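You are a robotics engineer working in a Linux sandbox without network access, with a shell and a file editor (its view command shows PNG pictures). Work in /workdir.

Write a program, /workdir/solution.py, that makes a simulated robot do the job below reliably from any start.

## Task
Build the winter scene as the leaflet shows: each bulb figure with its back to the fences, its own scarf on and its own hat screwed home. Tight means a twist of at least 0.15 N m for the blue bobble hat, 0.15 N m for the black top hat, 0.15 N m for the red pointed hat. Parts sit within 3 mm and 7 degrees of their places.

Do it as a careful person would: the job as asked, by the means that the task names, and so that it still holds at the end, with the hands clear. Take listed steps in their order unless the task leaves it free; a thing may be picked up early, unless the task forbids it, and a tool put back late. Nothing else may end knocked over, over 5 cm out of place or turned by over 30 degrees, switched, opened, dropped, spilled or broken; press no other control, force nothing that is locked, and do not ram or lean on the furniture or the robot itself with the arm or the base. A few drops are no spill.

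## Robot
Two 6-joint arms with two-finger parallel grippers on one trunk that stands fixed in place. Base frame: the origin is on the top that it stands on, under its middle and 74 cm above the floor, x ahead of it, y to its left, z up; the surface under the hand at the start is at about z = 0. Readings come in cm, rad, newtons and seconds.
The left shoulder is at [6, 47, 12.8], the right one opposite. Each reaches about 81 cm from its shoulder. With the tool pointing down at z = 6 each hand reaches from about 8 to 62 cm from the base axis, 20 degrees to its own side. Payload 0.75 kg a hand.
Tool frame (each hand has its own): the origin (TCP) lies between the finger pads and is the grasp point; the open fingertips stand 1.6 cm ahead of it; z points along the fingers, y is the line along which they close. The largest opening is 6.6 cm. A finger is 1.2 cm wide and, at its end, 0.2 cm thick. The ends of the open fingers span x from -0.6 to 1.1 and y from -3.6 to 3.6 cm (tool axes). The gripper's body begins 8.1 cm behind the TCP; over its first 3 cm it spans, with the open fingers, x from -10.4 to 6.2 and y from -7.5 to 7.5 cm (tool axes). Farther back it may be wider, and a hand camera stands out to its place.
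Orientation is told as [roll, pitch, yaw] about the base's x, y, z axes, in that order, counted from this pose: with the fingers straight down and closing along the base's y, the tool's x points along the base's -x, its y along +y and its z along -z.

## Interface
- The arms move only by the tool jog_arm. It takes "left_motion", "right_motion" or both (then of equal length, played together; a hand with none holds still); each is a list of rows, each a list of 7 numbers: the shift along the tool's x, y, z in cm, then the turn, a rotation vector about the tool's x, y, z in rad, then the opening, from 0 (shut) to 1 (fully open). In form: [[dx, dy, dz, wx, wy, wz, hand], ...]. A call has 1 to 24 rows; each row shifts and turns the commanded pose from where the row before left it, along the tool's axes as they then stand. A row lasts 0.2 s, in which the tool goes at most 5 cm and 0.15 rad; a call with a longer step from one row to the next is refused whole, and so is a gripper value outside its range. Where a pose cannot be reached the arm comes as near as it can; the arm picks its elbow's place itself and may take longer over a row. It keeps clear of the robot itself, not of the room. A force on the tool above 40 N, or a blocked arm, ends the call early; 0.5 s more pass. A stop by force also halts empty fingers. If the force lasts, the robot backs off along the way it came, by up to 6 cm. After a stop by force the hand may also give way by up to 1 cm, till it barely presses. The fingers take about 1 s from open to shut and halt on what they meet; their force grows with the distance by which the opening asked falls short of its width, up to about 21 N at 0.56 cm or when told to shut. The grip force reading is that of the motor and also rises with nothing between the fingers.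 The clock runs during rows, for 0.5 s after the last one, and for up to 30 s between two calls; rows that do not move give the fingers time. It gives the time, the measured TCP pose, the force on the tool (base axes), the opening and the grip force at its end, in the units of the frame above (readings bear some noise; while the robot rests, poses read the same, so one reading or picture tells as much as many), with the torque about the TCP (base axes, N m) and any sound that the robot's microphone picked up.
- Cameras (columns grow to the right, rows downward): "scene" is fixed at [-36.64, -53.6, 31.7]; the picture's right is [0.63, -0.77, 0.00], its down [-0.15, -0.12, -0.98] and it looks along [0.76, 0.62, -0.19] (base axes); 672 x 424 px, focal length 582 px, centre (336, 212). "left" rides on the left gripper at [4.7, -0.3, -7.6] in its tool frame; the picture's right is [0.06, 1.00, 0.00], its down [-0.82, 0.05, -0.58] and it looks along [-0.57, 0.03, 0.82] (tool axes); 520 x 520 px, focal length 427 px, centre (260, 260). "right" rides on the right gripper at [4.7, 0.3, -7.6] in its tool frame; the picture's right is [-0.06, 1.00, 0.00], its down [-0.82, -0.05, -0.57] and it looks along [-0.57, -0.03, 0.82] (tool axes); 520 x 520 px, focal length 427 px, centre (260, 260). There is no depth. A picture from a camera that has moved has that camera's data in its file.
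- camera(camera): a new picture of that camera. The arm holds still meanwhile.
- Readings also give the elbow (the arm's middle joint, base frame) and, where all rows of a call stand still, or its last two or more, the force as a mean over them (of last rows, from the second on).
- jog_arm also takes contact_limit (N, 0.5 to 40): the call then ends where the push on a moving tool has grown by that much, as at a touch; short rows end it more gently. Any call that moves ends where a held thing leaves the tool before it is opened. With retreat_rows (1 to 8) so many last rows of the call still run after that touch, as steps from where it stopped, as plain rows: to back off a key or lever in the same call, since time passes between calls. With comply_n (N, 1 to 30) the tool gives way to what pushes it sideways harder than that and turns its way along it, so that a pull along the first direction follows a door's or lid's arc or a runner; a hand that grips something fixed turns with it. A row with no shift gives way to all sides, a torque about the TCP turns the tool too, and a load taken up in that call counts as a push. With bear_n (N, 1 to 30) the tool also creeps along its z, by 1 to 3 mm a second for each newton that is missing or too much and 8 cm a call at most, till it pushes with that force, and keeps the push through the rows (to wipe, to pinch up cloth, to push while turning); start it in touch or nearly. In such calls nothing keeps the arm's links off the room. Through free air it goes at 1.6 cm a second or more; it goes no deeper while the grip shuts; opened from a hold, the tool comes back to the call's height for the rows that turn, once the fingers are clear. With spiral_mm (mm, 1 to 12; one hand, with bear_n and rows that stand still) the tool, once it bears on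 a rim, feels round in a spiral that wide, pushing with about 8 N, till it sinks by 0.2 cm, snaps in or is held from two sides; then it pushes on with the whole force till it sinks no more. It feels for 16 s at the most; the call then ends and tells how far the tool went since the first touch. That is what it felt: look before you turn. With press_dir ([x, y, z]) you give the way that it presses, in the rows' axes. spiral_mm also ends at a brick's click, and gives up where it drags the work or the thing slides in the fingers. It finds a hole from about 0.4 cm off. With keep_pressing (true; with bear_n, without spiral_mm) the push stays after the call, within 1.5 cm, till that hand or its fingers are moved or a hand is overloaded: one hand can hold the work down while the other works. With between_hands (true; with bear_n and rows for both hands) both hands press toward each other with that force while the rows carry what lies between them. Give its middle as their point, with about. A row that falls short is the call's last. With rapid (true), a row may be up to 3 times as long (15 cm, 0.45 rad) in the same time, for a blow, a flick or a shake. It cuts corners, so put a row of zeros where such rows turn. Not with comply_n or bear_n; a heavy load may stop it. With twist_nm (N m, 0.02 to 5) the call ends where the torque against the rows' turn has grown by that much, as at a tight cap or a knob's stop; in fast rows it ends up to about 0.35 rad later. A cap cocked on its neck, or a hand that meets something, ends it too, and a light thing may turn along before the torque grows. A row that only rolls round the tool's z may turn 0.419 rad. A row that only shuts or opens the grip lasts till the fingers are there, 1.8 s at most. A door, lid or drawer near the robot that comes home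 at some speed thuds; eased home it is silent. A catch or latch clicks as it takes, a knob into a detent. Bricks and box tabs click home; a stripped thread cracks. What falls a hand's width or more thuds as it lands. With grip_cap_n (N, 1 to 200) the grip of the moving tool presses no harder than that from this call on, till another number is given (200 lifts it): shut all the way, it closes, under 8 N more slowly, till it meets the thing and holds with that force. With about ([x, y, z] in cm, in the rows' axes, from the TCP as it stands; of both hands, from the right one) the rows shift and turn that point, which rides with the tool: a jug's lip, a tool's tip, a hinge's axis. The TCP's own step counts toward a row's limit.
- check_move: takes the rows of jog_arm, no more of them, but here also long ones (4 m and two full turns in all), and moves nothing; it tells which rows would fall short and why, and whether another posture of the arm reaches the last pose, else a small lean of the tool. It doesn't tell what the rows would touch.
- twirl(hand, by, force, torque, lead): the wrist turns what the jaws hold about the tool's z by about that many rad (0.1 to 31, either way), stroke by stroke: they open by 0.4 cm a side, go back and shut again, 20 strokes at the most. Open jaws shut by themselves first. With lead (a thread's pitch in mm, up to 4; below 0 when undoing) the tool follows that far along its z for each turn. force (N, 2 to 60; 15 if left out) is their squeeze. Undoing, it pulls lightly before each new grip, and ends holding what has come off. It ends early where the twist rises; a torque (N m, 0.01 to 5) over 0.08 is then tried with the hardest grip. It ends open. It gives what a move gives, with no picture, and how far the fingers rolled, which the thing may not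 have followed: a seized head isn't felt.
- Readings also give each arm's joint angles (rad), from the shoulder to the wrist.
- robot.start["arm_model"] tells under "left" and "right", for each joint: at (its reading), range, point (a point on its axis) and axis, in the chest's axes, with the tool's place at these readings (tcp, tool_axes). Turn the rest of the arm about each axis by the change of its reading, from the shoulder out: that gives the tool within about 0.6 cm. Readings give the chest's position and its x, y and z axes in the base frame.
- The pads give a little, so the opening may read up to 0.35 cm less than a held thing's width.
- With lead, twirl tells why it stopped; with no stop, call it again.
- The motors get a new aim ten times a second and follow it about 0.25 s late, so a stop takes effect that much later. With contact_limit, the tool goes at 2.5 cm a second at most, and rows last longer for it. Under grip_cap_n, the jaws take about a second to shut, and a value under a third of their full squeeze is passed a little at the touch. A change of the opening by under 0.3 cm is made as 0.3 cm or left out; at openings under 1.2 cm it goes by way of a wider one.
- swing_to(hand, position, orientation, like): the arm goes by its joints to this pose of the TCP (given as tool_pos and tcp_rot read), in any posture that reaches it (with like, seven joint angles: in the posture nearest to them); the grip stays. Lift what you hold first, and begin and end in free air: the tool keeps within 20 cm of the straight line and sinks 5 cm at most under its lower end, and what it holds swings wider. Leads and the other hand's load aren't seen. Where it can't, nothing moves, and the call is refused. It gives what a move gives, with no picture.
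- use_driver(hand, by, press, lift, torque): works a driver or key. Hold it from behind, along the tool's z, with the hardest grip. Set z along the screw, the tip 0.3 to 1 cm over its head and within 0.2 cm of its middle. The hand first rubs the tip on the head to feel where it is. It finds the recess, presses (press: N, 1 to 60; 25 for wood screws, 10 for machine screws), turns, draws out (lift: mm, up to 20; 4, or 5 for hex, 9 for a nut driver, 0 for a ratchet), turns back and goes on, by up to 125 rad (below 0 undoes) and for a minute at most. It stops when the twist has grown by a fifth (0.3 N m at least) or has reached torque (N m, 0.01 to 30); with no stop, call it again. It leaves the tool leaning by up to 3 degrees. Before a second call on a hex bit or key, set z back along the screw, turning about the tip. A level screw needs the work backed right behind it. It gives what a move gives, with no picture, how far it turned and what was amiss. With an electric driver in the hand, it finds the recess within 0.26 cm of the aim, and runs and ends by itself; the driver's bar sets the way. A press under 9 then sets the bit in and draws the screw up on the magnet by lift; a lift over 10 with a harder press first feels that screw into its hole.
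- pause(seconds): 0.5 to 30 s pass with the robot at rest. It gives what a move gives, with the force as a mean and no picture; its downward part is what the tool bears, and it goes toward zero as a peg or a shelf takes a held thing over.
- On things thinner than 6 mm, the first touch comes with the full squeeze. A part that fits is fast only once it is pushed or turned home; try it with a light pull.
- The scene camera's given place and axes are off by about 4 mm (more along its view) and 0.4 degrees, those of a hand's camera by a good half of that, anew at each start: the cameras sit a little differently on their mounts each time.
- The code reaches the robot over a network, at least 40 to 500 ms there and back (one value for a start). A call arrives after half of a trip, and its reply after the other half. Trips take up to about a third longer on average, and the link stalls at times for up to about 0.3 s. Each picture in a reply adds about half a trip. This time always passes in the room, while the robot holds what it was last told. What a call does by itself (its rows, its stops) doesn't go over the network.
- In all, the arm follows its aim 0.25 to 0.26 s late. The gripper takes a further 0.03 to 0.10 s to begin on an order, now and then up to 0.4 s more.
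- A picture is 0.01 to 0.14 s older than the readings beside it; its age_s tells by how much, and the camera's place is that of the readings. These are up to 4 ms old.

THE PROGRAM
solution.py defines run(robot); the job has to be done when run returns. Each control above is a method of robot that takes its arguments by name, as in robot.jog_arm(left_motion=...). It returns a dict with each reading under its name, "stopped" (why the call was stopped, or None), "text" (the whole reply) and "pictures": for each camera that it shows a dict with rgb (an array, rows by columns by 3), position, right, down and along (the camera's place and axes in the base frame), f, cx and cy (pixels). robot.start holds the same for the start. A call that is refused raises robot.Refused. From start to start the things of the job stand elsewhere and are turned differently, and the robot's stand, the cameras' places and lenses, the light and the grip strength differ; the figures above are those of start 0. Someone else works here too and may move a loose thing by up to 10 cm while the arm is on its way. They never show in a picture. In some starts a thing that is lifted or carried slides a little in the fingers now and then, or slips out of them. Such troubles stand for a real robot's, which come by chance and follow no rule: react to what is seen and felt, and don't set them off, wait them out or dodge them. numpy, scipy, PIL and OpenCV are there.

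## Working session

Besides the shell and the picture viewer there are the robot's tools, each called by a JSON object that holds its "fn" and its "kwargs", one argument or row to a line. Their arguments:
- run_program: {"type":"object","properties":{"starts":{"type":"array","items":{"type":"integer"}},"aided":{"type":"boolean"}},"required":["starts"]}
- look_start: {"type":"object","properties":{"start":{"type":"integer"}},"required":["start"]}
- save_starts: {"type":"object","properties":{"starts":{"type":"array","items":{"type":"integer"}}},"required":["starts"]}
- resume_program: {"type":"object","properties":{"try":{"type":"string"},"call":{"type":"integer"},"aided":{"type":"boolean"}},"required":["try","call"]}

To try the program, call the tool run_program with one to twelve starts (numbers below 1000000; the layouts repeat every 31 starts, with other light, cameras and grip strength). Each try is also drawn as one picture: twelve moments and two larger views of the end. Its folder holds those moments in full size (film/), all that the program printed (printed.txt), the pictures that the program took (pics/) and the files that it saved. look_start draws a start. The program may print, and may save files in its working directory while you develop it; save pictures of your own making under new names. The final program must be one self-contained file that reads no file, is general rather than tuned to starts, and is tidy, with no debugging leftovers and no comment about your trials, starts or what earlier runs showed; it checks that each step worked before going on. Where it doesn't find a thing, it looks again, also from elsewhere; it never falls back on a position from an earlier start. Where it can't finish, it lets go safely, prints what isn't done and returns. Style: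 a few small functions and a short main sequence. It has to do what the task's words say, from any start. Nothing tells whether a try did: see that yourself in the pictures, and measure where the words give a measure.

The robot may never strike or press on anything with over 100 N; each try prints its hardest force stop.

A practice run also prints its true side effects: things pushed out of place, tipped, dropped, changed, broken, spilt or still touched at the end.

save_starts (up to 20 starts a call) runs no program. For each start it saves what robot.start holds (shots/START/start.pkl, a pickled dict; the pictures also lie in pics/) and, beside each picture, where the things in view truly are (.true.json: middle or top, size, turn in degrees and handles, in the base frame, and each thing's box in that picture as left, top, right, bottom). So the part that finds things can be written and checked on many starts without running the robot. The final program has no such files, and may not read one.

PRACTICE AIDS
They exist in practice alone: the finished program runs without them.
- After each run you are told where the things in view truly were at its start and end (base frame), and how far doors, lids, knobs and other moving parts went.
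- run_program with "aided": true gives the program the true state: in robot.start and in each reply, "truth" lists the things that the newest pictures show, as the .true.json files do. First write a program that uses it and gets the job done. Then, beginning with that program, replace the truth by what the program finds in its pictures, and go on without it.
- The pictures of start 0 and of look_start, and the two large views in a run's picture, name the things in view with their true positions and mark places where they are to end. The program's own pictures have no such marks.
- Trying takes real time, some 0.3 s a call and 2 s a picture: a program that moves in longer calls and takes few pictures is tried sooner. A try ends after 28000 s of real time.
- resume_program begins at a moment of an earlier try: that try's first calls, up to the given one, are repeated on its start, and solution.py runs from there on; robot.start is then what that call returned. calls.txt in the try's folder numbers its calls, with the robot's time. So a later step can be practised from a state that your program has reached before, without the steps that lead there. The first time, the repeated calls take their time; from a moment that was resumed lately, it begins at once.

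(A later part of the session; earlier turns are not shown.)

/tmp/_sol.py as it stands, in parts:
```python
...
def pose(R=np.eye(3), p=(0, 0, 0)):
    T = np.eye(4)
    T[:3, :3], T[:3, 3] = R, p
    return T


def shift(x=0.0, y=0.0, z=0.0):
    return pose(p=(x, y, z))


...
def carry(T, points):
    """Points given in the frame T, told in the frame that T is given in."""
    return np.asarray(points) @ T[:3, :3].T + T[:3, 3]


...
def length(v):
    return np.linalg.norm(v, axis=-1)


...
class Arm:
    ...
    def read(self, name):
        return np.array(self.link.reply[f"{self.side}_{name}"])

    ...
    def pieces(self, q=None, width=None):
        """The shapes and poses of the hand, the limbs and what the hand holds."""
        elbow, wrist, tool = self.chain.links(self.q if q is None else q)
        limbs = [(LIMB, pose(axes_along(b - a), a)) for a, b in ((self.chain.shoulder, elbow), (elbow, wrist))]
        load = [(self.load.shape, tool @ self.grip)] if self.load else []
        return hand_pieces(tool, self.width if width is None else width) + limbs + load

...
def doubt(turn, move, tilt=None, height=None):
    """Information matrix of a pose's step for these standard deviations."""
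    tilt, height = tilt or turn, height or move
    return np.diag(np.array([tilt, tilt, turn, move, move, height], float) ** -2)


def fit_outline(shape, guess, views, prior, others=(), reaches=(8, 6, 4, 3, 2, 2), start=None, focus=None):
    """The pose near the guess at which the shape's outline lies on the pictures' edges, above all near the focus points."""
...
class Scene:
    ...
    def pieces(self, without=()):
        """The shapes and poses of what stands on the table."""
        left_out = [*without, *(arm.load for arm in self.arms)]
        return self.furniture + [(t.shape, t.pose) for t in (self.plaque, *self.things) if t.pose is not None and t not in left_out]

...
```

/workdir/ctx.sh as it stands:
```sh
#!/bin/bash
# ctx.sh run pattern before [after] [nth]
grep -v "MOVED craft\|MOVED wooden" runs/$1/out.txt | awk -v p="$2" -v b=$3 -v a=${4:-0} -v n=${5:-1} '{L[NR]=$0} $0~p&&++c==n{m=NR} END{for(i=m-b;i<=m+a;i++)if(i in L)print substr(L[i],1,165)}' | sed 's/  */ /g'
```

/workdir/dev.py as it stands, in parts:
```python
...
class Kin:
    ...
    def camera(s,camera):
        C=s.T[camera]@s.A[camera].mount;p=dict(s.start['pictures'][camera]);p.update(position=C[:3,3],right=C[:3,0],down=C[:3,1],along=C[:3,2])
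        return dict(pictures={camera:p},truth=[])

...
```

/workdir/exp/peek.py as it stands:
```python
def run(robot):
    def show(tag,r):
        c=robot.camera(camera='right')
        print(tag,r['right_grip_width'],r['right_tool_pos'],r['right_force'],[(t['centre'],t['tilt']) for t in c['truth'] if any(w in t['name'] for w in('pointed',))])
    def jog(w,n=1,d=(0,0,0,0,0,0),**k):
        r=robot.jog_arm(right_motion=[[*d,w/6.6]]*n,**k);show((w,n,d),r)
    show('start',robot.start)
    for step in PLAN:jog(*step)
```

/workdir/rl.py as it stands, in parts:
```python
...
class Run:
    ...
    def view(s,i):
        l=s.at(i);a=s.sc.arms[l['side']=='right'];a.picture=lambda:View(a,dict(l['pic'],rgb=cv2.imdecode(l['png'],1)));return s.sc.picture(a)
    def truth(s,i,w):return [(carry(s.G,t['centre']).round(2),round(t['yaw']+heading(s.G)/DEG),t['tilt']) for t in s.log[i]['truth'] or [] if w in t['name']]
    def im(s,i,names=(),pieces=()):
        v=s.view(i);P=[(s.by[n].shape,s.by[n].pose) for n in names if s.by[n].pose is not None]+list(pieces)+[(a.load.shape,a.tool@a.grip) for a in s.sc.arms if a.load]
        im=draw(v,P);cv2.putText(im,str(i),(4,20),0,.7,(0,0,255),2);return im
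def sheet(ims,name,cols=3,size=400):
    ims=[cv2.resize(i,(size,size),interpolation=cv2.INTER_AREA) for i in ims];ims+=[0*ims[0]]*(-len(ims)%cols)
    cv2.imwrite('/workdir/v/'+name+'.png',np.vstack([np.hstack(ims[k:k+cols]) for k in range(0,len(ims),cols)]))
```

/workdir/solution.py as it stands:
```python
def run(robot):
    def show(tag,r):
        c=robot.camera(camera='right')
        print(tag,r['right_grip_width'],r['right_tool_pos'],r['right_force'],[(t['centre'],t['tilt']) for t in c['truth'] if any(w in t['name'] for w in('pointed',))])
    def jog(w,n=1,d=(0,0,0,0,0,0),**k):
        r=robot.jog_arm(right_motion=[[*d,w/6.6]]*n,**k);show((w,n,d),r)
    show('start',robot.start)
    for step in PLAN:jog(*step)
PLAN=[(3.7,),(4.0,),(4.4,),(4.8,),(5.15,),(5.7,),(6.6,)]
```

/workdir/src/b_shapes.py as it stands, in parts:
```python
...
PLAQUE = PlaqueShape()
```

{"fn": "resume_program", "kwargs": {
  "try": "062_start74",
  "call": 713,
  "aided": true
}}

```text
start 74: the program ran to its end; ended at 1380 s after 15 calls; force stops 0; side effects: none; picture: runs/064_start74/film.png
truly, at the start (base frame, cm): pale blue plaque middle [34.6, 8.1, 0.9], turned -164.0 degrees; penguin bulb middle [44.0, 37.5, 6.6], turned -90.0 degrees; yellow scarf ring middle [31.0, -30.3, 2.0], turned 90.0 degrees; snowman bulb middle [44.0, 30.0, 6.6], turned 0.0 degrees; red scarf ring middle [31.0, -14.7, 2.0], turned 90.0 degrees; elf bulb middle [44.0, 45.0, 6.6], turned -90.0 degrees; purple scarf ring middle [31.0, -22.5, 2.0], turned 90.0 degrees; wooden fir tree middle [36.6, 33.2, 5.7], turned 118.0 degrees; wooden fir tree middle [28.2, 17.3, 1.8], turned -93.0 degrees; craft stick fence middle [28.0, 31.5, 4.0], turned -90.0 degrees; blue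 bobble hat middle [51.4, -29.4, 2.8], turned -7.0 degrees; black top hat middle [41.3, -22.7, 2.5], turned 138.0 degrees; red pointed hat middle [48.4, -15.2, 2.2], turned 14.0 degrees; hat board middle [37.0, -22.5, 0.8], turned -90.0 degrees; figure board middle [37.0, 37.5, 1.2], turned -90.0 degrees; winter scene leaflet middle [62.7, 8.3, 13.3], turned -91.0 degrees
truly, at the end (base frame, cm): pale blue plaque middle [34.6, 8.1, 0.9], turned -165.0 degrees; penguin bulb middle [42.5, 13.2, 6.5], turned -167.0 degrees; yellow scarf ring middle [42.5, 13.2, 7.4], turned 49.0 degrees; snowman bulb middle [33.8, 10.8, 6.5], turned -165.0 degrees; red scarf ring middle [33.7, 10.8, 7.4], turned 92.0 degrees; elf bulb middle [25.1, 8.5, 6.5], turned -165.0 degrees; purple scarf ring middle [25.2, 8.4, 7.4], turned 102.0 degrees; wooden fir tree middle [36.6, 33.2, 5.7], turned 118.0 degrees; craft stick fence middle [27.9, 43.5, 4.0], turned -90.0 degrees; wooden fir tree middle [28.2, 17.3, 1.8], turned -93.0 degrees; craft stick fence middle [28.0, 31.5, 4.0], turned -90.0 degrees; blue bobble hat middle [42.5, 13.2, 12.4], turned 79.0 degrees; black top hat middle [33.8, 10.8, 11.8], turned 41.0 degrees; red pointed hat middle [25.1, 8.5, 13.9], turned -163.0 degrees; figure board middle [37.0, 37.5, 1.2], turned -90.0 degrees; hat board middle [37.0, -22.5, 0.8], turned -90.0 degrees
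start 3.33 [25.69, 8.1, 12.62] [-4.3, -4.5, -0.6] [([25.2, 8.5, 13.9], 0)]
(3.7, 1, (0, 0, 0, 0, 0, 0)) 3.75 [25.79, 8.2, 12.69] [-1.7, -0.9, -1.7] [([25.4, 8.7, 14.0], 1)]
(4.0, 1, (0, 0, 0, 0, 0, 0)) 4.03 [25.79, 8.2, 12.69] [-0.6, -0.8, -0.2] [([25.6, 8.7, 14.1], 2)]
(4.4, 1, (0, 0, 0, 0, 0, 0)) 4.42 [25.79, 8.2, 12.7] [-0.4, -0.9, -0.2] [([25.8, 8.9, 14.1], 3)]
(4.8, 1, (0, 0, 0, 0, 0, 0)) 4.82 [25.79, 8.2, 12.7] [-0.3, -0.9, -0.2] [([25.9, 9.0, 14.1], 4)]
(5.15, 1, (0, 0, 0, 0, 0, 0)) 5.12 [25.8, 8.21, 12.71] [-1.3, -0.9, -0.5] [([25.2, 8.5, 13.9], 0)]
(5.7, 1, (0, 0, 0, 0, 0, 0)) 5.74 [25.8, 8.21, 12.71] [-0.1, -1.6, 0.1] [([25.1, 8.5, 13.9], 0)]
(6.6, 1, (0, 0, 0, 0, 0, 0)) 6.61 [25.8, 8.24, 12.77] [-3.5, -5.0, -0.8] [([25.1, 8.5, 13.9], 0)]
```

```bash
cd /workdir && (cat exp/peek.py; echo "PLAN=[(4.0,)]+[(4.0,3,(0,0,-0.15,0,0,0))]*7") > solution.py
```

```text
(no output)
```

{"fn": "resume_program", "kwargs": {
  "try": "062_start74",
  "call": 713,
  "aided": true
}}

```text
start 74: the program ran to its end; ended at 1382 s after 17 calls; force stops 0; side effects: none; picture: runs/065_start74/film.png
truly, at the start (base frame, cm): pale blue plaque middle [34.6, 8.1, 0.9], turned -164.0 degrees; penguin bulb middle [44.0, 37.5, 6.6], turned -90.0 degrees; yellow scarf ring middle [31.0, -30.3, 2.0], turned 90.0 degrees; snowman bulb middle [44.0, 30.0, 6.6], turned 0.0 degrees; red scarf ring middle [31.0, -14.7, 2.0], turned 90.0 degrees; elf bulb middle [44.0, 45.0, 6.6], turned -90.0 degrees; purple scarf ring middle [31.0, -22.5, 2.0], turned 90.0 degrees; wooden fir tree middle [36.6, 33.2, 5.7], turned 118.0 degrees; wooden fir tree middle [28.2, 17.3, 1.8], turned -93.0 degrees; craft stick fence middle [28.0, 31.5, 4.0], turned -90.0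 degrees; blue bobble hat middle [51.4, -29.4, 2.8], turned -7.0 degrees; black top hat middle [41.3, -22.7, 2.5], turned 138.0 degrees; red pointed hat middle [48.4, -15.2, 2.2], turned 14.0 degrees; hat board middle [37.0, -22.5, 0.8], turned -90.0 degrees; figure board middle [37.0, 37.5, 1.2], turned -90.0 degrees; winter scene leaflet middle [62.7, 8.3, 13.3], turned -91.0 degrees
truly, at the end (base frame, cm): pale blue plaque middle [34.6, 8.1, 0.9], turned -165.0 degrees; penguin bulb middle [42.5, 13.2, 6.5], turned -167.0 degrees; yellow scarf ring middle [42.5, 13.2, 7.4], turned 49.0 degrees; snowman bulb middle [33.8, 10.8, 6.5], turned -165.0 degrees; red scarf ring middle [33.7, 10.8, 7.4], turned 92.0 degrees; elf bulb middle [25.1, 8.4, 6.5], turned -165.0 degrees; purple scarf ring middle [25.2, 8.4, 7.5], turned 102.0 degrees; wooden fir tree middle [36.6, 33.2, 5.7], turned 118.0 degrees; craft stick fence middle [27.9, 43.5, 4.0], turned -90.0 degrees; wooden fir tree middle [28.2, 17.3, 1.8], turned -93.0 degrees; craft stick fence middle [28.0, 31.5, 4.0], turned -90.0 degrees; blue bobble hat middle [42.5, 13.2, 12.4], turned 79.0 degrees; black top hat middle [33.8, 10.8, 11.8], turned 41.0 degrees; red pointed hat middle [25.1, 8.4, 13.9], turned -163.0 degrees; hat board middle [37.0, -22.5, 0.8], turned -90.0 degrees; figure board middle [37.0, 37.5, 1.2], turned -90.0 degrees
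start 3.33 [25.69, 8.1, 12.62] [-4.3, -4.5, -0.6] [([25.2, 8.5, 13.9], 0)]
(4.0, 1, (0, 0, 0, 0, 0, 0)) 4.03 [25.78, 8.18, 12.68] [-4.3, -4.7, -1.8] [([25.6, 8.7, 14.1], 2)]
(4.0, 3, (0, 0, -0.15, 0, 0, 0)) 4.03 [25.73, 8.16, 12.72] [0.7, 2.3, -0.8] [([25.5, 8.7, 14.1], 2)]
(4.0, 3, (0, 0, -0.15, 0, 0, 0)) 4.03 [25.99, 7.94, 12.71] [4.5, 6.5, -2.8] [([25.8, 8.5, 14.1], 3)]
(4.0, 3, (0, 0, -0.15, 0, 0, 0)) 4.03 [26.26, 7.61, 12.62] [5.5, 8.9, -3.1] [([26.1, 8.1, 14.0], 4)]
(4.0, 3, (0, 0, -0.15, 0, 0, 0)) 4.03 [26.43, 7.17, 12.85] [5.8, 8.2, -2.3] [([26.2, 7.6, 14.1], 6)]
(4.0, 3, (0, 0, -0.15, 0, 0, 0)) 4.03 [26.57, 6.87, 13.08] [6.0, 8.5, -1.2] [([25.7, 7.2, 14.0], 6)]
(4.0, 3, (0, 0, -0.15, 0, 0, 0)) 4.03 [26.74, 6.51, 13.29] [5.2, 8.8, -2.0] [([25.6, 7.5, 13.9], 5)]
(4.0, 3, (0, 0, -0.15, 0, 0, 0)) 4.03 [27.04, 6.19, 13.47] [5.2, 8.6, -2.2] [([25.0, 8.7, 13.9], 1)]
```

```bash
cd /workdir && grep -n "def sight_plaque" -A42 src/g_find.py; grep -c "plaque [0-9]* None" runs/046_*/out.txt runs/062_*/out.txt | tr '\n' ' '; cat > _t.py <<'E'
from rl import *
R=Run('062_start64')
sheet([R.im(i,['plaque']) for i in (175,176,182,183,184,185)],'a',3,430)
E
python3 _t.py
```

```text
runs/046_start41/out.txt:1 runs/046_start42/out.txt:0 runs/046_start49/out.txt:0 runs/046_start52/out.txt:0 runs/046_start56/out.txt:1 runs/046_start58/out.txt:2 runs/046_start59/out.txt:1 runs/046_start60/out.txt:1 runs/062_start62/out.txt:1 runs/062_start63/out.txt:2 runs/062_start64/out.txt:4 runs/062_start65/out.txt:0 runs/062_start67/out.txt:0 runs/062_start68/out.txt:1 runs/062_start69/out.txt:1 runs/062_start74/out.txt:0 
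```

View /workdir/v/a.png

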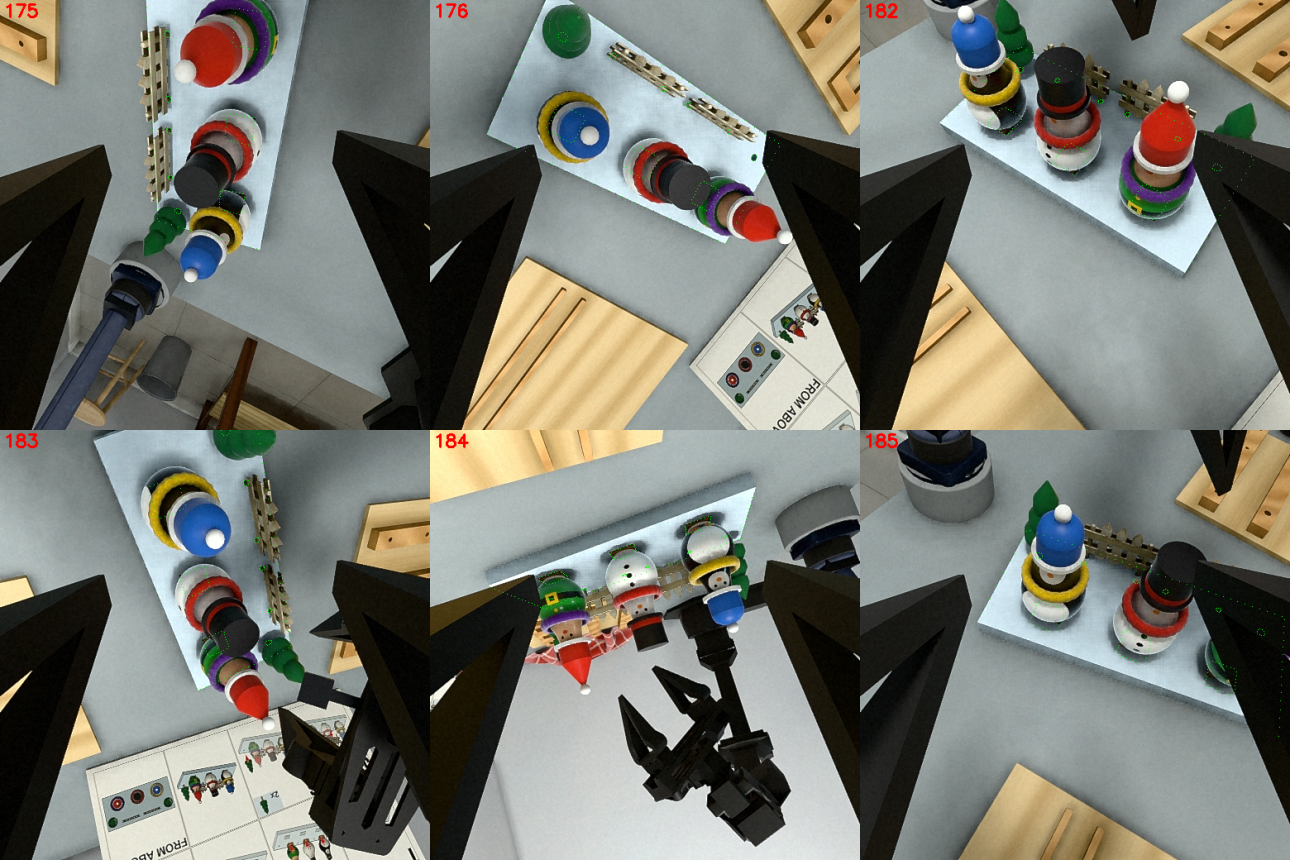

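```bash
cd /workdir && grep -n "def sight_plaque" src/*.py; cat src/e_view.py
```

```text
src/e_view.py:231:def sight_plaque(view, near=None, others=()):


# ---------------------------------------------------------------- pictures

def camera_pose(shot):
    axes = np.array([shot["right"], shot["down"], shot["along"]], float).T
    return pose(Rotation.from_matrix(axes).as_matrix(), shot["position"])


def sample(image, pixels, outside=np.nan):
    """The image's values at pixel positions of any shape."""
    flat = np.clip(pixels.reshape(-1, 2), -9, 9999).astype(np.float32)
    padded = np.pad(flat, ((0, -len(flat) % 1024 or 1024), (0, 0))).reshape(-1, 1024, 2)
    values = cv2.remap(image, padded, None, cv2.INTER_LINEAR, borderValue=(outside,) * 4)
    return values.reshape((-1,) + image.shape[2:])[:len(flat)].reshape(pixels.shape[:-1] + image.shape[2:])


def hidden(eye, points, pieces, margin=0.0):
    """Which of the points lie behind one of the (shape, pose) pieces."""
    covered = np.zeros(len(points), bool)
    rays, far = unit(eye - points), length(eye - points)
    for shape, T in pieces:
        to_middle = carry(T, shape.middle) - points
        along = (to_middle * rays).sum(1)
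        near = (length(to_middle - along[:, None] * rays) < shape.radius + margin) & (along > -shape.radius) & ~covered
        start, way = carry(inv(T), points[near]), rays[near] @ T[:3, :3]
        t = np.maximum(along[near] - shape.radius, 0.4)
        blocked = np.zeros(len(t), bool)
        for _ in range(14 if near.any() else 0):
            gap = shape.distance(start + way * t[:, None]) - margin
            blocked |= (gap < 0.02) & (t < far[near])
            t += np.maximum(gap, 0.25)
        covered[near] = blocked
    return covered


def paint_odds(colours):
    """For colours told as multiples of the table's: from -1 to 1, how much they are each paint and no background."""
    logs = np.log(colours + 0.1)
    light, tint = logs.mean(-1), logs[..., ::2] - logs[..., 1:2]
    grain = 0.006 / np.exp(light)
    fits = []
    for darkest, lightest, *hue, spread in PAINTS.values():
        depth, way = length(np.array(hue)), unit(np.array(hue))
        wide, long = grain + spread, grain + spread + 0.14 * depth
        miss = (((light - np.clip(light, darkest, lightest)) / 0.15) ** 2 + ((tint @ way - depth) / long) ** 2
                + ((tint * tint).sum(-1) - (tint @ way) ** 2) / wide ** 2)
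        fits.append((1 + miss / 8) ** -5.5)
    grounds = [PAINT[name] for name in ("table", "plaque", "wood")]
    rivals = [0.01 + 0.5 * sum(fits[g] for g in grounds if g != k) for k in range(len(fits))]
    return np.array([(fit - rival) / (fit + rival) for fit, rival in zip(fits, rivals)] + [0 * light], np.float32)


class View:
    """A hand camera's picture, with the calibrated pose that it was taken from."""

    def __init__(self, arm, shot):
        self.arm, self.width, self.rgb = arm, arm.width, shot["rgb"]
        self.f, self.centre = shot["f"], np.array([shot["cx"], shot["cy"]]) - 0.5
        self.q = arm.motors.solve(camera_pose(shot) @ inv(arm.mount))
        self.known_odds = []
        self.place()
        self.free = self.beside_fingers()

    def place(self):
        self.tool = self.arm.chain.tool(self.q)
        self.pose = self.tool @ self.arm.lens

    def moved(self, change):
        """The same picture, as if all that it shows had been moved along with the camera."""
        view = copy(self)
        view.pose = change @ self.pose
        return view

    @property
    def eye(self):
        return self.pose[:3, 3]

    @property
    def image(self):
        return cv2.GaussianBlur(self.rgb.astype(np.float32), (0, 0), 0.7)

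    @property
    def brightness(self):
        return 4 * np.log(cv2.transform(self.image, np.ones((1, 3)) / 3) + 20)

    def pixels(self, points):
        c = (points - self.eye) @ self.pose[:3, :3]
        return self.f * c[..., :2] / np.maximum(c[..., 2:], 0.5) + self.centre

    def beside_fingers(self):
        """A mask that is 1 where the picture shows the room and not this hand's fingers."""
        near = np.zeros(self.rgb.shape[:2], np.uint8)
        for shape, T in hand_pieces(self.tool, self.width)[1:]:
            cv2.fillConvexPoly(near, cv2.convexHull(self.pixels(carry(T, shape.points)).astype(np.int32)), 1)
        dark = cv2.dilate(near, np.ones((31, 31))) & (self.image.max(2) < 0.6 * np.percentile(self.image, 75))
        return 1 - cv2.dilate(dark | cv2.erode(near, np.ones((31, 31))), np.ones((7, 7))).astype(np.float32)

    @property
    def odds(self):
        """For each paint, at half size and in percent: how much the picture looks like it; 0 where it tells nothing."""
        if not self.known_odds:
            small, free = (cv2.resize(m, None, fx=0.5, fy=0.5, interpolation=cv2.INTER_AREA) for m in (self.image, self.free))
            odds = paint_odds(small / self.arm.table_colour)
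            odds[PAINT["white"]][small.min(2) > 238] = odds[PAINT["plaque"]][small.min(2) > 238] = 0.7
            self.known_odds.append(np.pad(np.round(100 * odds * free).astype(np.int8), ((0, 0), (1, 1), (1, 1))))
        return self.known_odds[0]

    def paint(self, index, pixels):
        if index == PAINT["bright"]:
            return sample(self.brightness, pixels, 0)
        return sample(self.odds[index] / np.float32(100), pixels / 2 + 0.75, 0)

    def cells(self, points):
        """Where the points lie in the flattened maps of the odds."""
        size = len(self.odds[0])
        cells = np.clip(self.pixels(points) / 2 + 1.25, 0, size - 1).astype(np.int32)
        return cells[..., 1] * size + cells[..., 0]

    def unexplained(self, pieces):
        """A map like those of the odds that is 1 where the picture shows the room, and none of these pieces."""
        mask = np.pad(self.free[::2, ::2], 1)
        for shape, T in pieces:
            points = carry(T, shape.points + 0.15 * shape.normals)
            points = points[(points - self.eye) @ self.pose[:3, 2] > 3]
            if len(points):
                cv2.fillConvexPoly(mask, cv2.convexHull((self.pixels(points) / 2 + 1.25).astype(np.int32)), 0)
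        return mask

    def shows(self, points):
        """Which of the points lie in the free part of the picture."""
        return (sample(self.free, self.pixels(points), 0) > 0.5) & ((points - self.eye) @ self.pose[:3, 2] > 5)

    def find_edges(self, points, normals, paints, reach):
        """Looks for each outline point's edge within a reach of pixels.

        Returns how far outward it lies (pixels), the pixels to a cm there, and whether it was looked for and found.
        """
        across = (normals @ self.pose[:3, :3])[:, :2]
        scale = self.f / np.maximum((points - self.eye) @ self.pose[:3, 2], 0.5) / np.maximum(length(across), 0.2)
        s = np.arange(-reach - 2.5, reach + 2.6, 0.5)
        line = self.pixels(points)[:, None] + unit(across)[:, None] * s[:, None]
        colour, free = sample(self.image, line, 0), sample(self.free, line, 0) > 0.99
        like = np.zeros(line.shape[:2])
        for index in np.unique(paints):
            like[paints == index] = self.paint(index, line[paints == index])
        contrast = length(colour[:, 2:-6] - colour[:, 6:-2]) * (free[:, :-8] & free[:, 8:])
        score = contrast * np.clip(0.2 + like[:, :-8] - like[:, 8:], 0, 1) * np.exp(-0.5 * (s[4:-4] / reach) ** 2)
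        peak = (contrast[:, 1:-1] >= contrast[:, :-2]) & (contrast[:, 1:-1] >= contrast[:, 2:])
        k, i = np.argmax(score[:, 1:-1] * peak, 1) + 1, np.arange(len(points))
        a, b, c = (contrast[i, k + d] for d in (-1, 0, 1))
        offset = s[4:-4][k] + 0.25 * np.clip((a - c) / np.minimum(a - 2 * b + c, -1e-6), -1, 1)
        looked = free[:, len(s) // 2 - 4] & free[:, len(s) // 2 + 4]
        return offset, scale, looked, looked & peak[i, k - 1] & (b > 10) & (score[i, k] > 1.5)


@dataclass
class Fit:
    pose: np.ndarray
    information: np.ndarray
    count: int
    support: float
    likeness: float = 0.0
    face_seen: bool = False

    @property
    def merit(self):
        return self.likeness + self.support * min(1, self.count / 150)

    def good(self, count=30, support=0.55):
        return self.count >= count and self.support >= support


def doubt(turn, move, tilt=None, height=None):
    """Information matrix of a pose's step for these standard deviations."""
    tilt, height = tilt or turn, height or move
    return np.diag(np.array([tilt, tilt, turn, move, move, height], float) ** -2)


def fit_outline(shape, guess, views, prior, others=(), reaches=(8, 6, 4, 3, 2, 2), start=None, focus=None):
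    """The pose near the guess at which the shape's outline lies on the pictures' edges, above all near the focus points."""
    T = guess if start is None else start
    for reach in reaches:
        rows, offsets, places, looked_for = [], [], [], 0
        for view in views:
            points, normals, paints = shape.outline(carry(inv(T), view.eye))
            world, outward = carry(T, points), normals @ T[:3, :3].T
            own = [] if shape is PLAQUE else [(shape, T)]
            shown = ~(hidden(view.eye, world + 0.12 * outward, own) | hidden(view.eye, world, [*others, *view.robot], 0.1))
            offset, scale, looked, found = view.find_edges(world[shown], outward[shown], paints[shown], reach)
            rows.append((np.c_[np.cross(points, normals), normals][shown] * scale[:, None])[found])
            offsets.append(offset[found])
            places.append(world[shown][found])
            looked_for += looked.sum()
        J, offsets, places = map(np.concatenate, (rows, offsets, places))
        heed = 1 if focus is None else 0.06 + 6 / (1 + (length(places[:, None] - focus).min(1) / 2.4) ** 6)
        step, back = np.zeros(6), step_between(T, guess)
        for soft in np.array([1.0, 0.5, 0.3, 0.25]) * reach:
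            weight = heed / (1 + ((offsets - J @ step) / soft) ** 2) ** 2 / (0.3 + 0.2 * reach) ** 2
            information = J.T @ (J * weight[:, None])
            step = np.linalg.solve(information + prior, J.T @ (weight * offsets) + prior @ back)
        T = nudged(T, step)
    count = int((np.abs(offsets - J @ step) < 1.2).sum())
    return Fit(T, information, count, count / max(looked_for, 1))


# ---------------------------------------------------------------- plaque and calibration

def search_plaque(view, near=None, spread=40.0):
    """The plaque's rough pose, from matching its rims against the picture as seen from above."""
    cell, centre = 0.3, np.array([32.0, 5.0]) if near is None else near[:2, 3]
    ticks = np.arange(-spread - 17, spread + 17, cell)
    floor = np.c_[grid(ticks, ticks) + centre, np.full(len(ticks) ** 2, PLAQUE.TOP)]
    light = np.where(view.free > 0, cv2.GaussianBlur(view.brightness, (0, 0), 1.2), np.nan)
    top = sample(light.astype(np.float32), view.pixels(floor)).reshape(len(ticks), -1)
    slope = np.nan_to_num(np.stack(np.gradient(top), -1))
    slope = cv2.GaussianBlur(slope / (length(slope)[..., None] + 0.12), (0, 0), 0.8).astype(np.float32)
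    turns = np.arange(0, 360, 3) * DEG if near is None else heading(near) + np.arange(-12, 13, 2) * DEG
    best = (-np.inf,)
    for turn, scale in itertools.product(turns, (0.95, 1.0, 1.05)):
        template = np.zeros((119, 119, 2), np.float32)
        cells = np.round(scale * PLAQUE.rim @ rot_z(turn).T / cell).astype(int) + 59
        np.add.at(template, (cells[:, 0], cells[:, 1]), -(PLAQUE.outward @ rot_z(turn).T)[:, :2])
        _, score, _, (j, i) = cv2.minMaxLoc(cv2.matchTemplate(slope, template, cv2.TM_CCORR))
        best = max(best, (score, turn, scale, i + 59, j + 59))
    _, turn, scale, i, j = best
    middle = view.eye + (np.array([*(centre + ticks[[i, j]]), PLAQUE.TOP]) - view.eye) / scale
    return pose(rot_z(turn), middle - PLAQUE.TOP * UP)


def sight_plaque(view, near=None, others=()):
    """The plaque as this picture alone has it, looked for ever more widely; None if it is not seen."""
    loose = doubt(0.1, 2.0)
    for spread in (40,) if near is None else (0, 5, 40):
        guess = search_plaque(view, near if spread < 40 else None, spread) if spread else near
        fit = fit_outline(PLAQUE, guess, [view], loose, others, (9, 7, 5, 4, 3, 2, 2))
        if fit.good(35 if others else 60, 0.75):
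            return fit
    return None


def table_colour(views, plaque):
    """The colour of the table round the plaque, in these pictures."""
    around = carry(plaque, np.r_[grid(np.arange(-17, 18, 2), (-10, 10), (0,)), grid((-18, 18), np.arange(-8, 9, 2), (0,))])
    colours = np.concatenate([sample(v.image, v.pixels(around), 0)[sample(v.free, v.pixels(around), 0) > 0.9] for v in views])
    return np.median(colours[np.ptp(colours, axis=1) < 0.25 * colours.max(1)], 0)


def calibrate(arms, sightings, plaque):
    """Fits the arms' errors and the plaque's pose to sightings: (view, plaque in camera axes, information)."""
    noise = np.linalg.inv(doubt(0.02 * DEG, 0.025))
    weights = [np.linalg.cholesky(np.linalg.inv(0.5 * np.linalg.inv(info + doubt(0.1, 2.0)) + noise)).T
               for *_, info in sightings]
    spread = np.tile(ERROR_SPREAD, len(arms))

    def misses(x):
        for arm, errors in zip(arms, np.split(x[3:], len(arms))):
            arm.assume(errors)
        T = pose(rot_z(x[2]), (x[0], x[1], 0))
        for view, *_ in sightings:
            view.place()
        return np.concatenate([W @ step_between(view.pose @ seen, T) for (view, seen, _), W in zip(sightings, weights)]
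                              + [x[3:] / spread])

    start = np.concatenate([plaque[:2, 3], [heading(plaque)]] + [arm.errors for arm in arms])
    x = least_squares(misses, start, x_scale=np.r_[1, 1, 0.03, spread], loss="soft_l1", f_scale=2.5, max_nfev=15).x
    each = length(misses(x)[:6 * len(sightings)].reshape(-1, 6))
    return pose(rot_z(x[2]), (x[0], x[1], 0)), each
```

```bash
cd /workdir && cat > _t.py <<'E'
from rl import *
import glob,re
for d in sorted(glob.glob('runs/046_*')+glob.glob('runs/062_*')):
    ids=[int(m) for m in re.findall(r'plaque (\d+) None',open(d+'/out.txt').read())]
    if not ids:continue
    R=Run(d[5:])
    for i in ids:
        v=R.view(i);sc=R.sc;o=sc.pieces([sc.plaque])
        f=fit_outline(PLAQUE,sc.plaque.pose,[v],doubt(0.1,2.0),o,(9,7,5,4,3,2,2))
        g=fit_outline(PLAQUE,sc.plaque.pose,[v],doubt(0.02,.4,.004,.1),o,(9,7,5,4,3,2,2))
        s=[fit_outline(PLAQUE,sc.plaque.pose@shift(x=x),[v],doubt(0.02,.4,.004,.1),o,(9,7,5,4,3,2,2)) for x in(-2.5,2.5)]
        print(d[5:],i,sum(t.placed for t in sc.things),'loose %.2f %d'%(f.support,f.count),'tight %.2f %d'%(g.support,g.count),'moved %.2f'%length(carry(g.pose,PLAQUE.rim)-carry(sc.plaque.pose,PLAQUE.rim)).max(),'shifted',['%.2f'%x.support for x in s])
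E
python3 _t.py; grep -n "class Plaque" -A40 src/b_shapes.py
```

```text
046_start41 191 12 loose 0.59 41 tight 0.86 37 moved 0.09 shifted ['0.15', '0.30']
046_start56 169 13 loose 1.00 28 tight 1.00 26 moved 0.09 shifted ['0.19', '0.20']
046_start58 205 12 loose 0.94 33 tight 0.97 38 moved 0.12 shifted ['0.29', '0.27']
046_start58 206 12 loose 0.67 63 tight 0.83 64 moved 0.35 shifted ['0.14', '0.36']
046_start59 199 13 loose 1.00 29 tight 1.00 29 moved 0.05 shifted ['0.23', '0.16']
046_start60 169 12 loose 0.81 30 tight 0.83 29 moved 0.18 shifted ['0.26', '0.23']
062_start62 180 12 loose 1.00 21 tight 1.00 16 moved 0.08 shifted ['0.22', '0.28']
062_start63 185 13 loose 0.79 23 tight 0.76 19 moved 0.09 shifted ['0.12', '0.24']
062_start63 186 13 loose 0.94 30 tight 0.95 37 moved 0.08 shifted ['0.34', '0.40']
062_start64 175 12 loose 0.96 27 tight 1.00 25 moved 0.06 shifted ['0.40', '0.37']
062_start64 182 13 loose 1.00 27 tight 1.00 26 moved 0.12 shifted ['0.22', '0.40']
062_start64 183 13 loose 0.90 26 tight 0.96 22 moved 0.09 shifted ['0.33', '0.35']
062_start64 230 13 loose 0.96 23 tight 0.96 22 moved 0.05 shifted ['0.25', '0.44']
062_start68 206 13 loose 1.00 25 tight 1.00 25 moved 0.05 shifted ['0.34', '0.36']
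062_start69 222 12 loose 0.96 27 tight 0.97 28 moved 0.06 shifted ['0.26', '0.22']
160:class PlaqueShape(Shape):
161-    """The plaque; its outline is the rim of its top face and of its pockets and holes."""
162-    TOP = 1.8
163-    POCKETS = ((-9, -2.8), (0, -2.8), (9, -2.8))
164-    FENCE_HOLES = ((-7.7, 5), (-1.7, 5), (1.7, 5), (7.7, 5))
165-    TREE_HOLES = ((-12.5, 4), (12.5, 4))
166-
167-    def __init__(self):
168-        super().__init__(box(15, 7, (0, self.TOP), "plaque"), spacing=2)
169-        rims = [self.square((0, 0), (14.98, 6.98), 0.8, 1)] + [self.square(c, (1.44, 1.44), 0.3, -1) for c in self.POCKETS]
170-        around = np.array([rot_z(a)[:2, 0] for a in np.arange(10) * np.pi / 5])
171-        for holes, radius in ((self.FENCE_HOLES, 0.275), (self.TREE_HOLES, 0.405)):
172-            rims += [(c + radius * around, -around) for c in holes]
173-        points, outward = map(np.concatenate, zip(*rims))
174-        self.rim = np.c_[points, np.full(len(points), self.TOP)]
175-        self.outward = np.c_[outward, np.zeros(len(points))]
176-        self.outer = np.arange(len(points)) < len(rims[0][0])
177-
178-    @staticmethod
179-    def square(centre, half, step, sign):
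180-        points, normals = [], []
181-        for axis, side in itertools.product((0, 1), (-1, 1)):
182-            normal, along, span = side * np.eye(2)[axis], np.eye(2)[1 - axis], half[1 - axis] - 0.3
183-            for s in np.linspace(-span, span, int(2 * span / step)):
184-                points.append(centre + normal * half[axis] + along * s)
185-                normals.append(sign * normal)
186-        return np.array(points), np.array(normals)
187-
188-    def outline(self, eye):
189-        rays = eye - self.rim
190-        crisp = ~self.outer | ((rays * self.outward).sum(1) < 0)
191-        normals = unit(np.cross(rays, np.cross(self.outward, UP)))
192-        normals *= np.sign((normals * self.outward).sum(1, keepdims=True))
193-        return self.rim[crisp], normals[crisp], np.full(crisp.sum(), PAINT["bright"])
194-
195-
196-PLAQUE = PlaqueShape()
```

```bash
cd /workdir && grep -H "slack.*->" runs/0[3-6]*_start*/out.txt | sed 's/runs.//; s/.out.txt//; s/  */ /g' | cut -c1-120; grep -H "plaque moved" runs/062_start68/out.txt | cut -c1-140
```

```text
033_start1: 249 slack -0.003 ('-> 0.087', 'd[-3.5 -1.5 0. ] t0.0 y0.0')
038_start32: 205 slack -0.004 ('-> 0.086', 'd[-3.5 -1.5 0. ] t0.0 y-0.0')
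038_start34: 219 slack -0.010 ('-> 0.120', 'd[3. 2.5 0. ] t0.0 y-18.0')
038_start39: 204 slack 0.067 ('-> 0.125', 'd[ 2. -2. 0.] t0.0 y0.0')
038_start47: 281 slack 0.068 ('-> 0.125', 'd[-1.5 2. 0. ] t0.0 y-0.0')
040_start39: 219 slack 0.067 ('-> 0.125', 'd[ 2. -2. 0.] t0.0 y0.0')
040_start47: 212 slack 0.070 ('-> 0.120', 'd[-1. 2. 0.] t0.0 y-0.0')
040_start53: 242 slack 0.060 ('-> 0.123', 'd[1.5 2. 0. ] t0.0 y-0.0')
040_start55: 196 slack 0.064 ('-> 0.121', 'd[-2.5 0. 0. ] t0.0 y0.0')
041_start51: 267 slack 0.082 ('-> 0.126', 'd[2. 0. 0.] t0.0 y0.0')
041_start84: 215 slack 0.060 ('-> 0.124', 'd[1.5 2. 0. ] t0.0 y-0.0')
042_start40: 206 slack 0.028 ('-> 0.114', 'd[4. 0.5 0. ] t0.0 y-0.0')
043_start0: 231 slack 0.043 ('-> 0.120', 'd[3. 1.5 0. ] t0.0 y-0.0')
043_start16: 274 slack 0.068 ('-> 0.121', 'd[-1.5 2. 0. ] t0.0 y0.0')
043_start24: 206 slack 0.065 ('-> 0.122', 'd[-2.5 0. 0. ] t0.0 y-0.0')
044_start0: 225 slack 0.043 ('-> 0.120', 'd[3. 1.5 0. ] t0.0 y0.0')
044_start22: 243 slack 0.057 ('-> 0.121', 'd[1.5 2. 0. ] t0.0 y0.0')
045_start0: 225 slack 0.044 ('-> 0.120', 'd[3. 1.5 0. ] t0.0 y0.0')
045_start84: 218 slack 0.059 ('-> 0.123', 'd[1.5 2. 0. ] t0.0 y-0.0')
046_start59: 212 slack 0.070 ('-> 0.122', 'd[-2.5 0. 0. ] t0.0 y-0.0')
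062_start62: 194 slack 0.044 ('-> 0.120', 'd[3. 1.5 0. ] t0.0 y-0.0')
062_start63: 281 slack -0.002 ('-> 0.086', 'd[-3.5 -1.5 0. ] t0.0 y-0.0')
062_start64: 206 slack -0.002 ('-> 0.090', 'd[ 3.5 -2. 0. ] t0.0 y0.0')
062_start65: 196 slack -0.012 ('-> 0.125', 'd[3.5 2. 0. ] t0.0 y-18.0')
062_start68: 237 slack -0.190 ('-> 0.133', 'd[-1. -1.5 0. ] t0.0 y0.0')
062_start68: 290 slack -0.190 ('-> 0.127', 'd[-0.36 -2.15 0. ] t0.0 y0.6')
runs/062_start68/out.txt:  290  plaque moved d[-3.12  4.15 -0.  ] t0.0 y-0.6 Terr[-0.05 -0.02 -0.  ] tilt 0/0
```

```bash
cd /workdir && ./ctx.sh 062_start68 "slack" 3 14; grep -n -i "side effects\|pushed" runs/062_start68/printed.txt | head; cat > _t.py <<'E'
from rl import *
R=Run('062_start68')
ids=[i for i,l in enumerate(R.log) if 230<l['read']['time_s']<330];print(ids,[R.log[i]['read']['time_s'] for i in ids])
for i in [0,5,10,15,20,30]+ids:print(i,R.log[i]['read']['time_s'],R.truth(i,'plaque'))
sheet([R.im(i,['plaque']) for i in ids[:6]],'a',3,400)
E
python3 _t.py
```

```text
 237 find left fence 38 m0.82(l0.24 s0.58 n722) Terr[-0.39 -0.04 0.13] tilt 0/0 yaw0
 237 find right fence 38 m0.74(l0.25 s0.49 n617) Terr[-0.38 0.25 0.35] tilt 0/0 yaw0
 237 find right fence 38 m0.77(l0.24 s0.53 n667) Terr[-0.3 -0.02 0.01] tilt 0/0 yaw0
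 237 slack -0.190 ('-> 0.133', 'd[-1. -1.5 0. ] t0.0 y0.0')
 290 !!MOVED pale blue plaque [33.9, -2.7, 0.9] 18.0 0 -> [29.7, 0.3, 0.9] 17.0 0
 290 plaque moved d[-3.12 4.15 -0. ] t0.0 y-0.6 Terr[-0.05 -0.02 -0. ] tilt 0/0
 290 slack -0.190 ('-> 0.127', 'd[-0.36 -2.15 0. ] t0.0 y0.6')
 303 grasp right 2.7 [ 0.12 0. -0.19]
 315 !!MOVED pale blue plaque [29.7, 0.3, 0.9] 17.0 0 -> [29.6, -1.8, 0.9] 18.0 0
 315 slack 0.119 False
 315 == penguin 1 cpu79 real400 mem416 call119
 328 near [40, 41] m0.70(l0.20 s0.55 n137) face Terr[-0.27 0.14 -0.15] tilt 0/0 yaw2 
 328 find penguin [40, 41] m0.74(l0.25 s0.53 n138) face Terr[-0.26 0.14 -0.16] tilt 0/0 yaw5
 341 near [40, 41, 42] m0.81(l0.25 s0.56 n238) face Terr[-0.29 0.14 -0.1 ] tilt 0/0 yaw1 
 341 find penguin [40, 41, 42] m0.49(l0.18 s0.33 n140) face Terr[-0.24 -0.32 -0.11] tilt 6/0 yaw-5
 341 plan left p10 @[-0. -0. 10.2] in
 350 last 43 m0.43(l0.18 s0.58 n63) [ 0.02 0.03 -0. ] Terr[-0.27 0.16 -0.1 ] tilt 0/0 yaw1
 357 grasp left 2.45 [-0.03 -0.03 -0.01]
[35, 36, 37, 38, 39, 40, 41] [230.9, 234.3, 237.0, 290.0, 315.1, 319.4, 328.3]
0 5.9 [(array([33.78, -2.5 ,  0.9 ]), 17, 0)]
5 44.2 [(array([33.78, -2.5 ,  0.9 ]), 17, 0)]
10 77.2 [(array([33.78, -2.5 ,  0.9 ]), 17, 0)]
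15 113.8 [(array([33.78, -2.5 ,  0.9 ]), 17, 0)]
20 140.7 [(array([33.78, -2.5 ,  0.9 ]), 17, 0)]
30 203.3 [(array([33.78, -2.5 ,  0.9 ]), 17, 0)]
35 230.9 [(array([33.78, -2.5 ,  0.9 ]), 17, 0)]
36 234.3 [(array([33.78, -2.5 ,  0.9 ]), 17, 0)]
37 237.0 [(array([33.78, -2.5 ,  0.9 ]), 17, 0)]
38 290.0 [(array([29.63,  0.57,  0.9 ]), 16, 0)]
39 315.1 [(array([29.5 , -1.53,  0.9 ]), 17, 0)]
40 319.4 [(array([29.5 , -1.53,  0.9 ]), 17, 0)]
41 328.3 [(array([29.5 , -1.53,  0.9 ]), 17, 0)]
```

View /workdir/v/a.png

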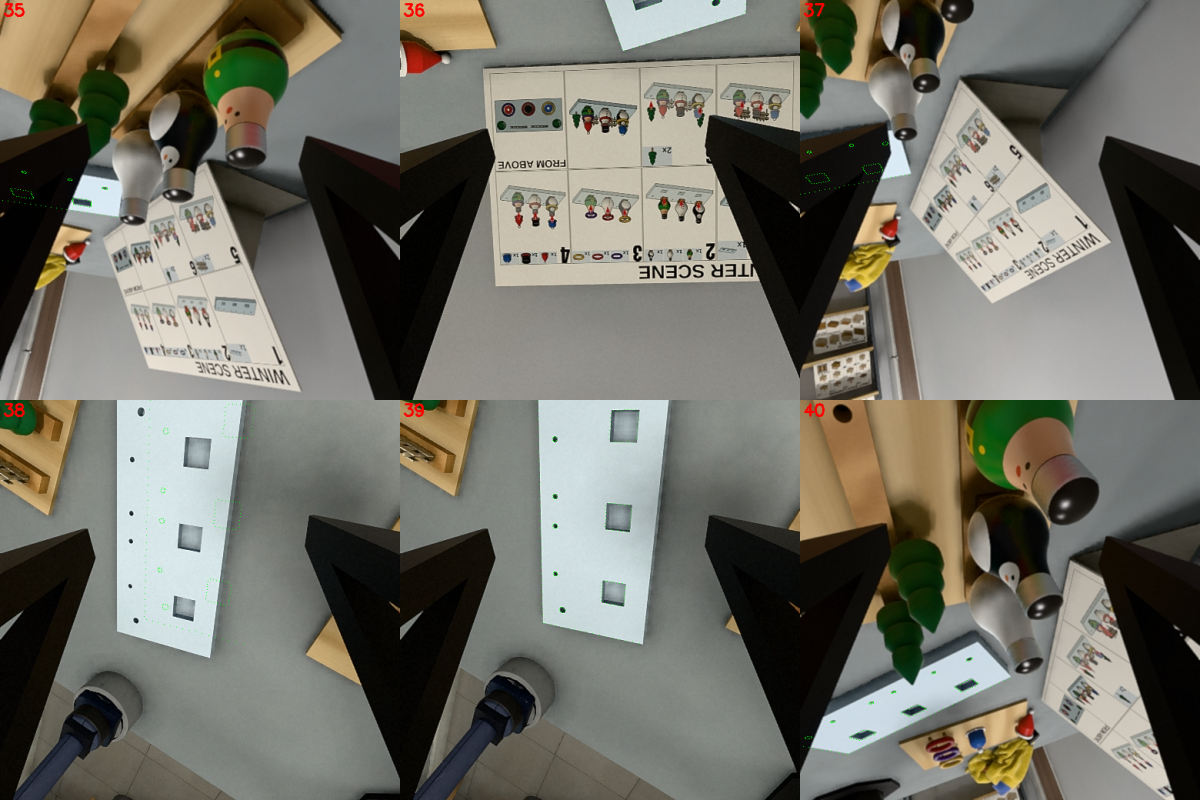

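```bash
cd /workdir && awk '$2>236 && $2<304' runs/062_start68/calls.txt | tr '\n' ';'; echo; cat > _t.py <<'E'
from rl import *
R=Run('062_start68')
for i in range(28,39):print(i,R.log[i]['read']['time_s'],[t['centre'] for t in R.log[i]['truth'] if 'plaque' in t['name']])
E
python3 _t.py; ls runs/062_start68/film; cat runs/062_start68/printed.txt | head
```

```text
91 237.0 s jog_arm;92 237.3 s camera;93 268.9 s jog_arm;94 274.7 s jog_arm;95 276.4 s jog_arm;96 277.9 s jog_arm;97 279.3 s jog_arm;98 280.8 s jog_arm;99 282.5 s jog_arm;100 284.1 s jog_arm;101 285.8 s jog_arm;102 287.1 s jog_arm;103 290.0 s jog_arm;104 290.3 s camera;105 292.9 s jog_arm;106 295.9 s jog_arm;107 297.2 s jog_arm;108 298.8 s jog_arm;109 300.1 s jog_arm;110 301.5 s jog_arm;111 303.0 s jog_arm;
28 190.8 [[33.9, -2.7, 0.9]]
29 198.7 [[33.9, -2.7, 0.9]]
30 203.3 [[33.9, -2.7, 0.9]]
31 207.3 [[33.9, -2.7, 0.9]]
32 212.8 [[33.9, -2.7, 0.9]]
33 219.1 [[33.9, -2.7, 0.9]]
34 222.5 [[33.9, -2.7, 0.9]]
35 230.9 [[33.9, -2.7, 0.9]]
36 234.3 [[33.9, -2.7, 0.9]]
37 237.0 [[33.9, -2.7, 0.9]]
38 290.0 [[29.7, 0.3, 0.9]]
00_0s.png
01_59s.png
02_110s.png
03_269s.png
04_417s.png
05_644s.png
06_883s.png
07_1089s.png
08_1346s.png
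09_1840s.png
10_2268s.png
11_2730s.png
```

```bash
cd /workdir && cat > solution.py <<'E'
def run(robot):
    c=robot.camera(camera='scene')
    print([(t['name'][:8],t['centre']) for t in c['truth'] if 'plaque' in t['name']],robot.start['right_tool_pos'],robot.start['left_tool_pos'])
E
```

```text
(no output)
```

{"fn": "resume_program", "kwargs": {
  "try": "062_start68",
  "call": 95,
  "aided": true
}}

```text
start 68: the program ran to its end; ended at 277 s after 1 calls; force stops 0; side effects: none; picture: runs/066_start68/film.png
truly, at the start (base frame, cm): pale blue plaque middle [33.9, -2.7, 0.9], turned 18.0 degrees; penguin bulb middle [44.5, 28.4, 6.6], turned -95.0 degrees; yellow scarf ring middle [31.0, -40.3, 2.0], turned 90.0 degrees; snowman bulb middle [43.9, 20.9, 6.6], turned -5.0 degrees; red scarf ring middle [31.0, -24.7, 2.0], turned 90.0 degrees; elf bulb middle [45.2, 35.9, 6.6], turned -95.0 degrees; purple scarf ring middle [31.0, -32.5, 2.0], turned 90.0 degrees; wooden fir tree middle [37.6, 27.2, 5.7], turned 71.0 degrees; craft stick fence middle [29.1, 35.8, 4.0], turned -95.0 degrees; wooden fir tree middle [34.9, 21.2, 5.7], turned 85.0 degrees; craft stick fence middle [28.1, 23.8, 4.0], turned -95.0 degrees; blue bobble hat middle [38.3, -27.6, 3.1], turned 36.0 degrees; black top hat middle [50.8, -39.5, 2.3], turned -14.0 degrees; red pointed hat middle [50.0, -29.4, 2.0], turned 150.0 degrees; hat board middle [37.0, -32.5, 0.8], turned -90.0 degrees; winter scene leaflet middle [63.0, -2.5, 13.3], turned -90.0 degrees
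truly, at the end (base frame, cm): pale blue plaque middle [29.7, 0.3, 0.9], turned 17.0 degrees; penguin bulb middle [44.5, 28.4, 6.6], turned -95.0 degrees; yellow scarf ring middle [31.0, -40.3, 2.0], turned 90.0 degrees; snowman bulb middle [43.9, 20.9, 6.6], turned -5.0 degrees; red scarf ring middle [31.0, -24.7, 2.0], turned 90.0 degrees; elf bulb middle [45.2, 35.9, 6.6], turned -95.0 degrees; purple scarf ring middle [31.0, -32.5, 2.0], turned 90.0 degrees; craft stick fence middle [29.1, 35.8, 4.0], turned -95.0 degrees; wooden fir tree middle [34.9, 21.2, 5.7], turned 85.0 degrees; craft stick fence middle [28.1, 23.8, 4.0], turned -95.0 degrees; blue bobble hat middle [38.3, -27.6, 3.1], turned 36.0 degrees; black top hat middle [50.8, -39.5, 2.3], turned -14.0 degrees; red pointed hat middle [50.0, -29.4, 2.0], turned 150.0 degrees; hat board middle [37.0, -32.5, 0.8], turned -90.0 degrees; winter scene leaflet middle [63.0, -2.5, 13.3], turned -90.0 degrees; red tea towel middle [39.2, 53.5, 1.7], its own corners [[39.8, 44.3, 0.8], [22.1, 50.2, 0.9], [58.8, 54.6, 0.1], [38.8, 44.5, 0.1]], 37% lying open
[('pale blu', [29.7, 0.3, 0.9])] [35.88, -7.44, 5.22] [40.55, 42.63, 30.9]
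```

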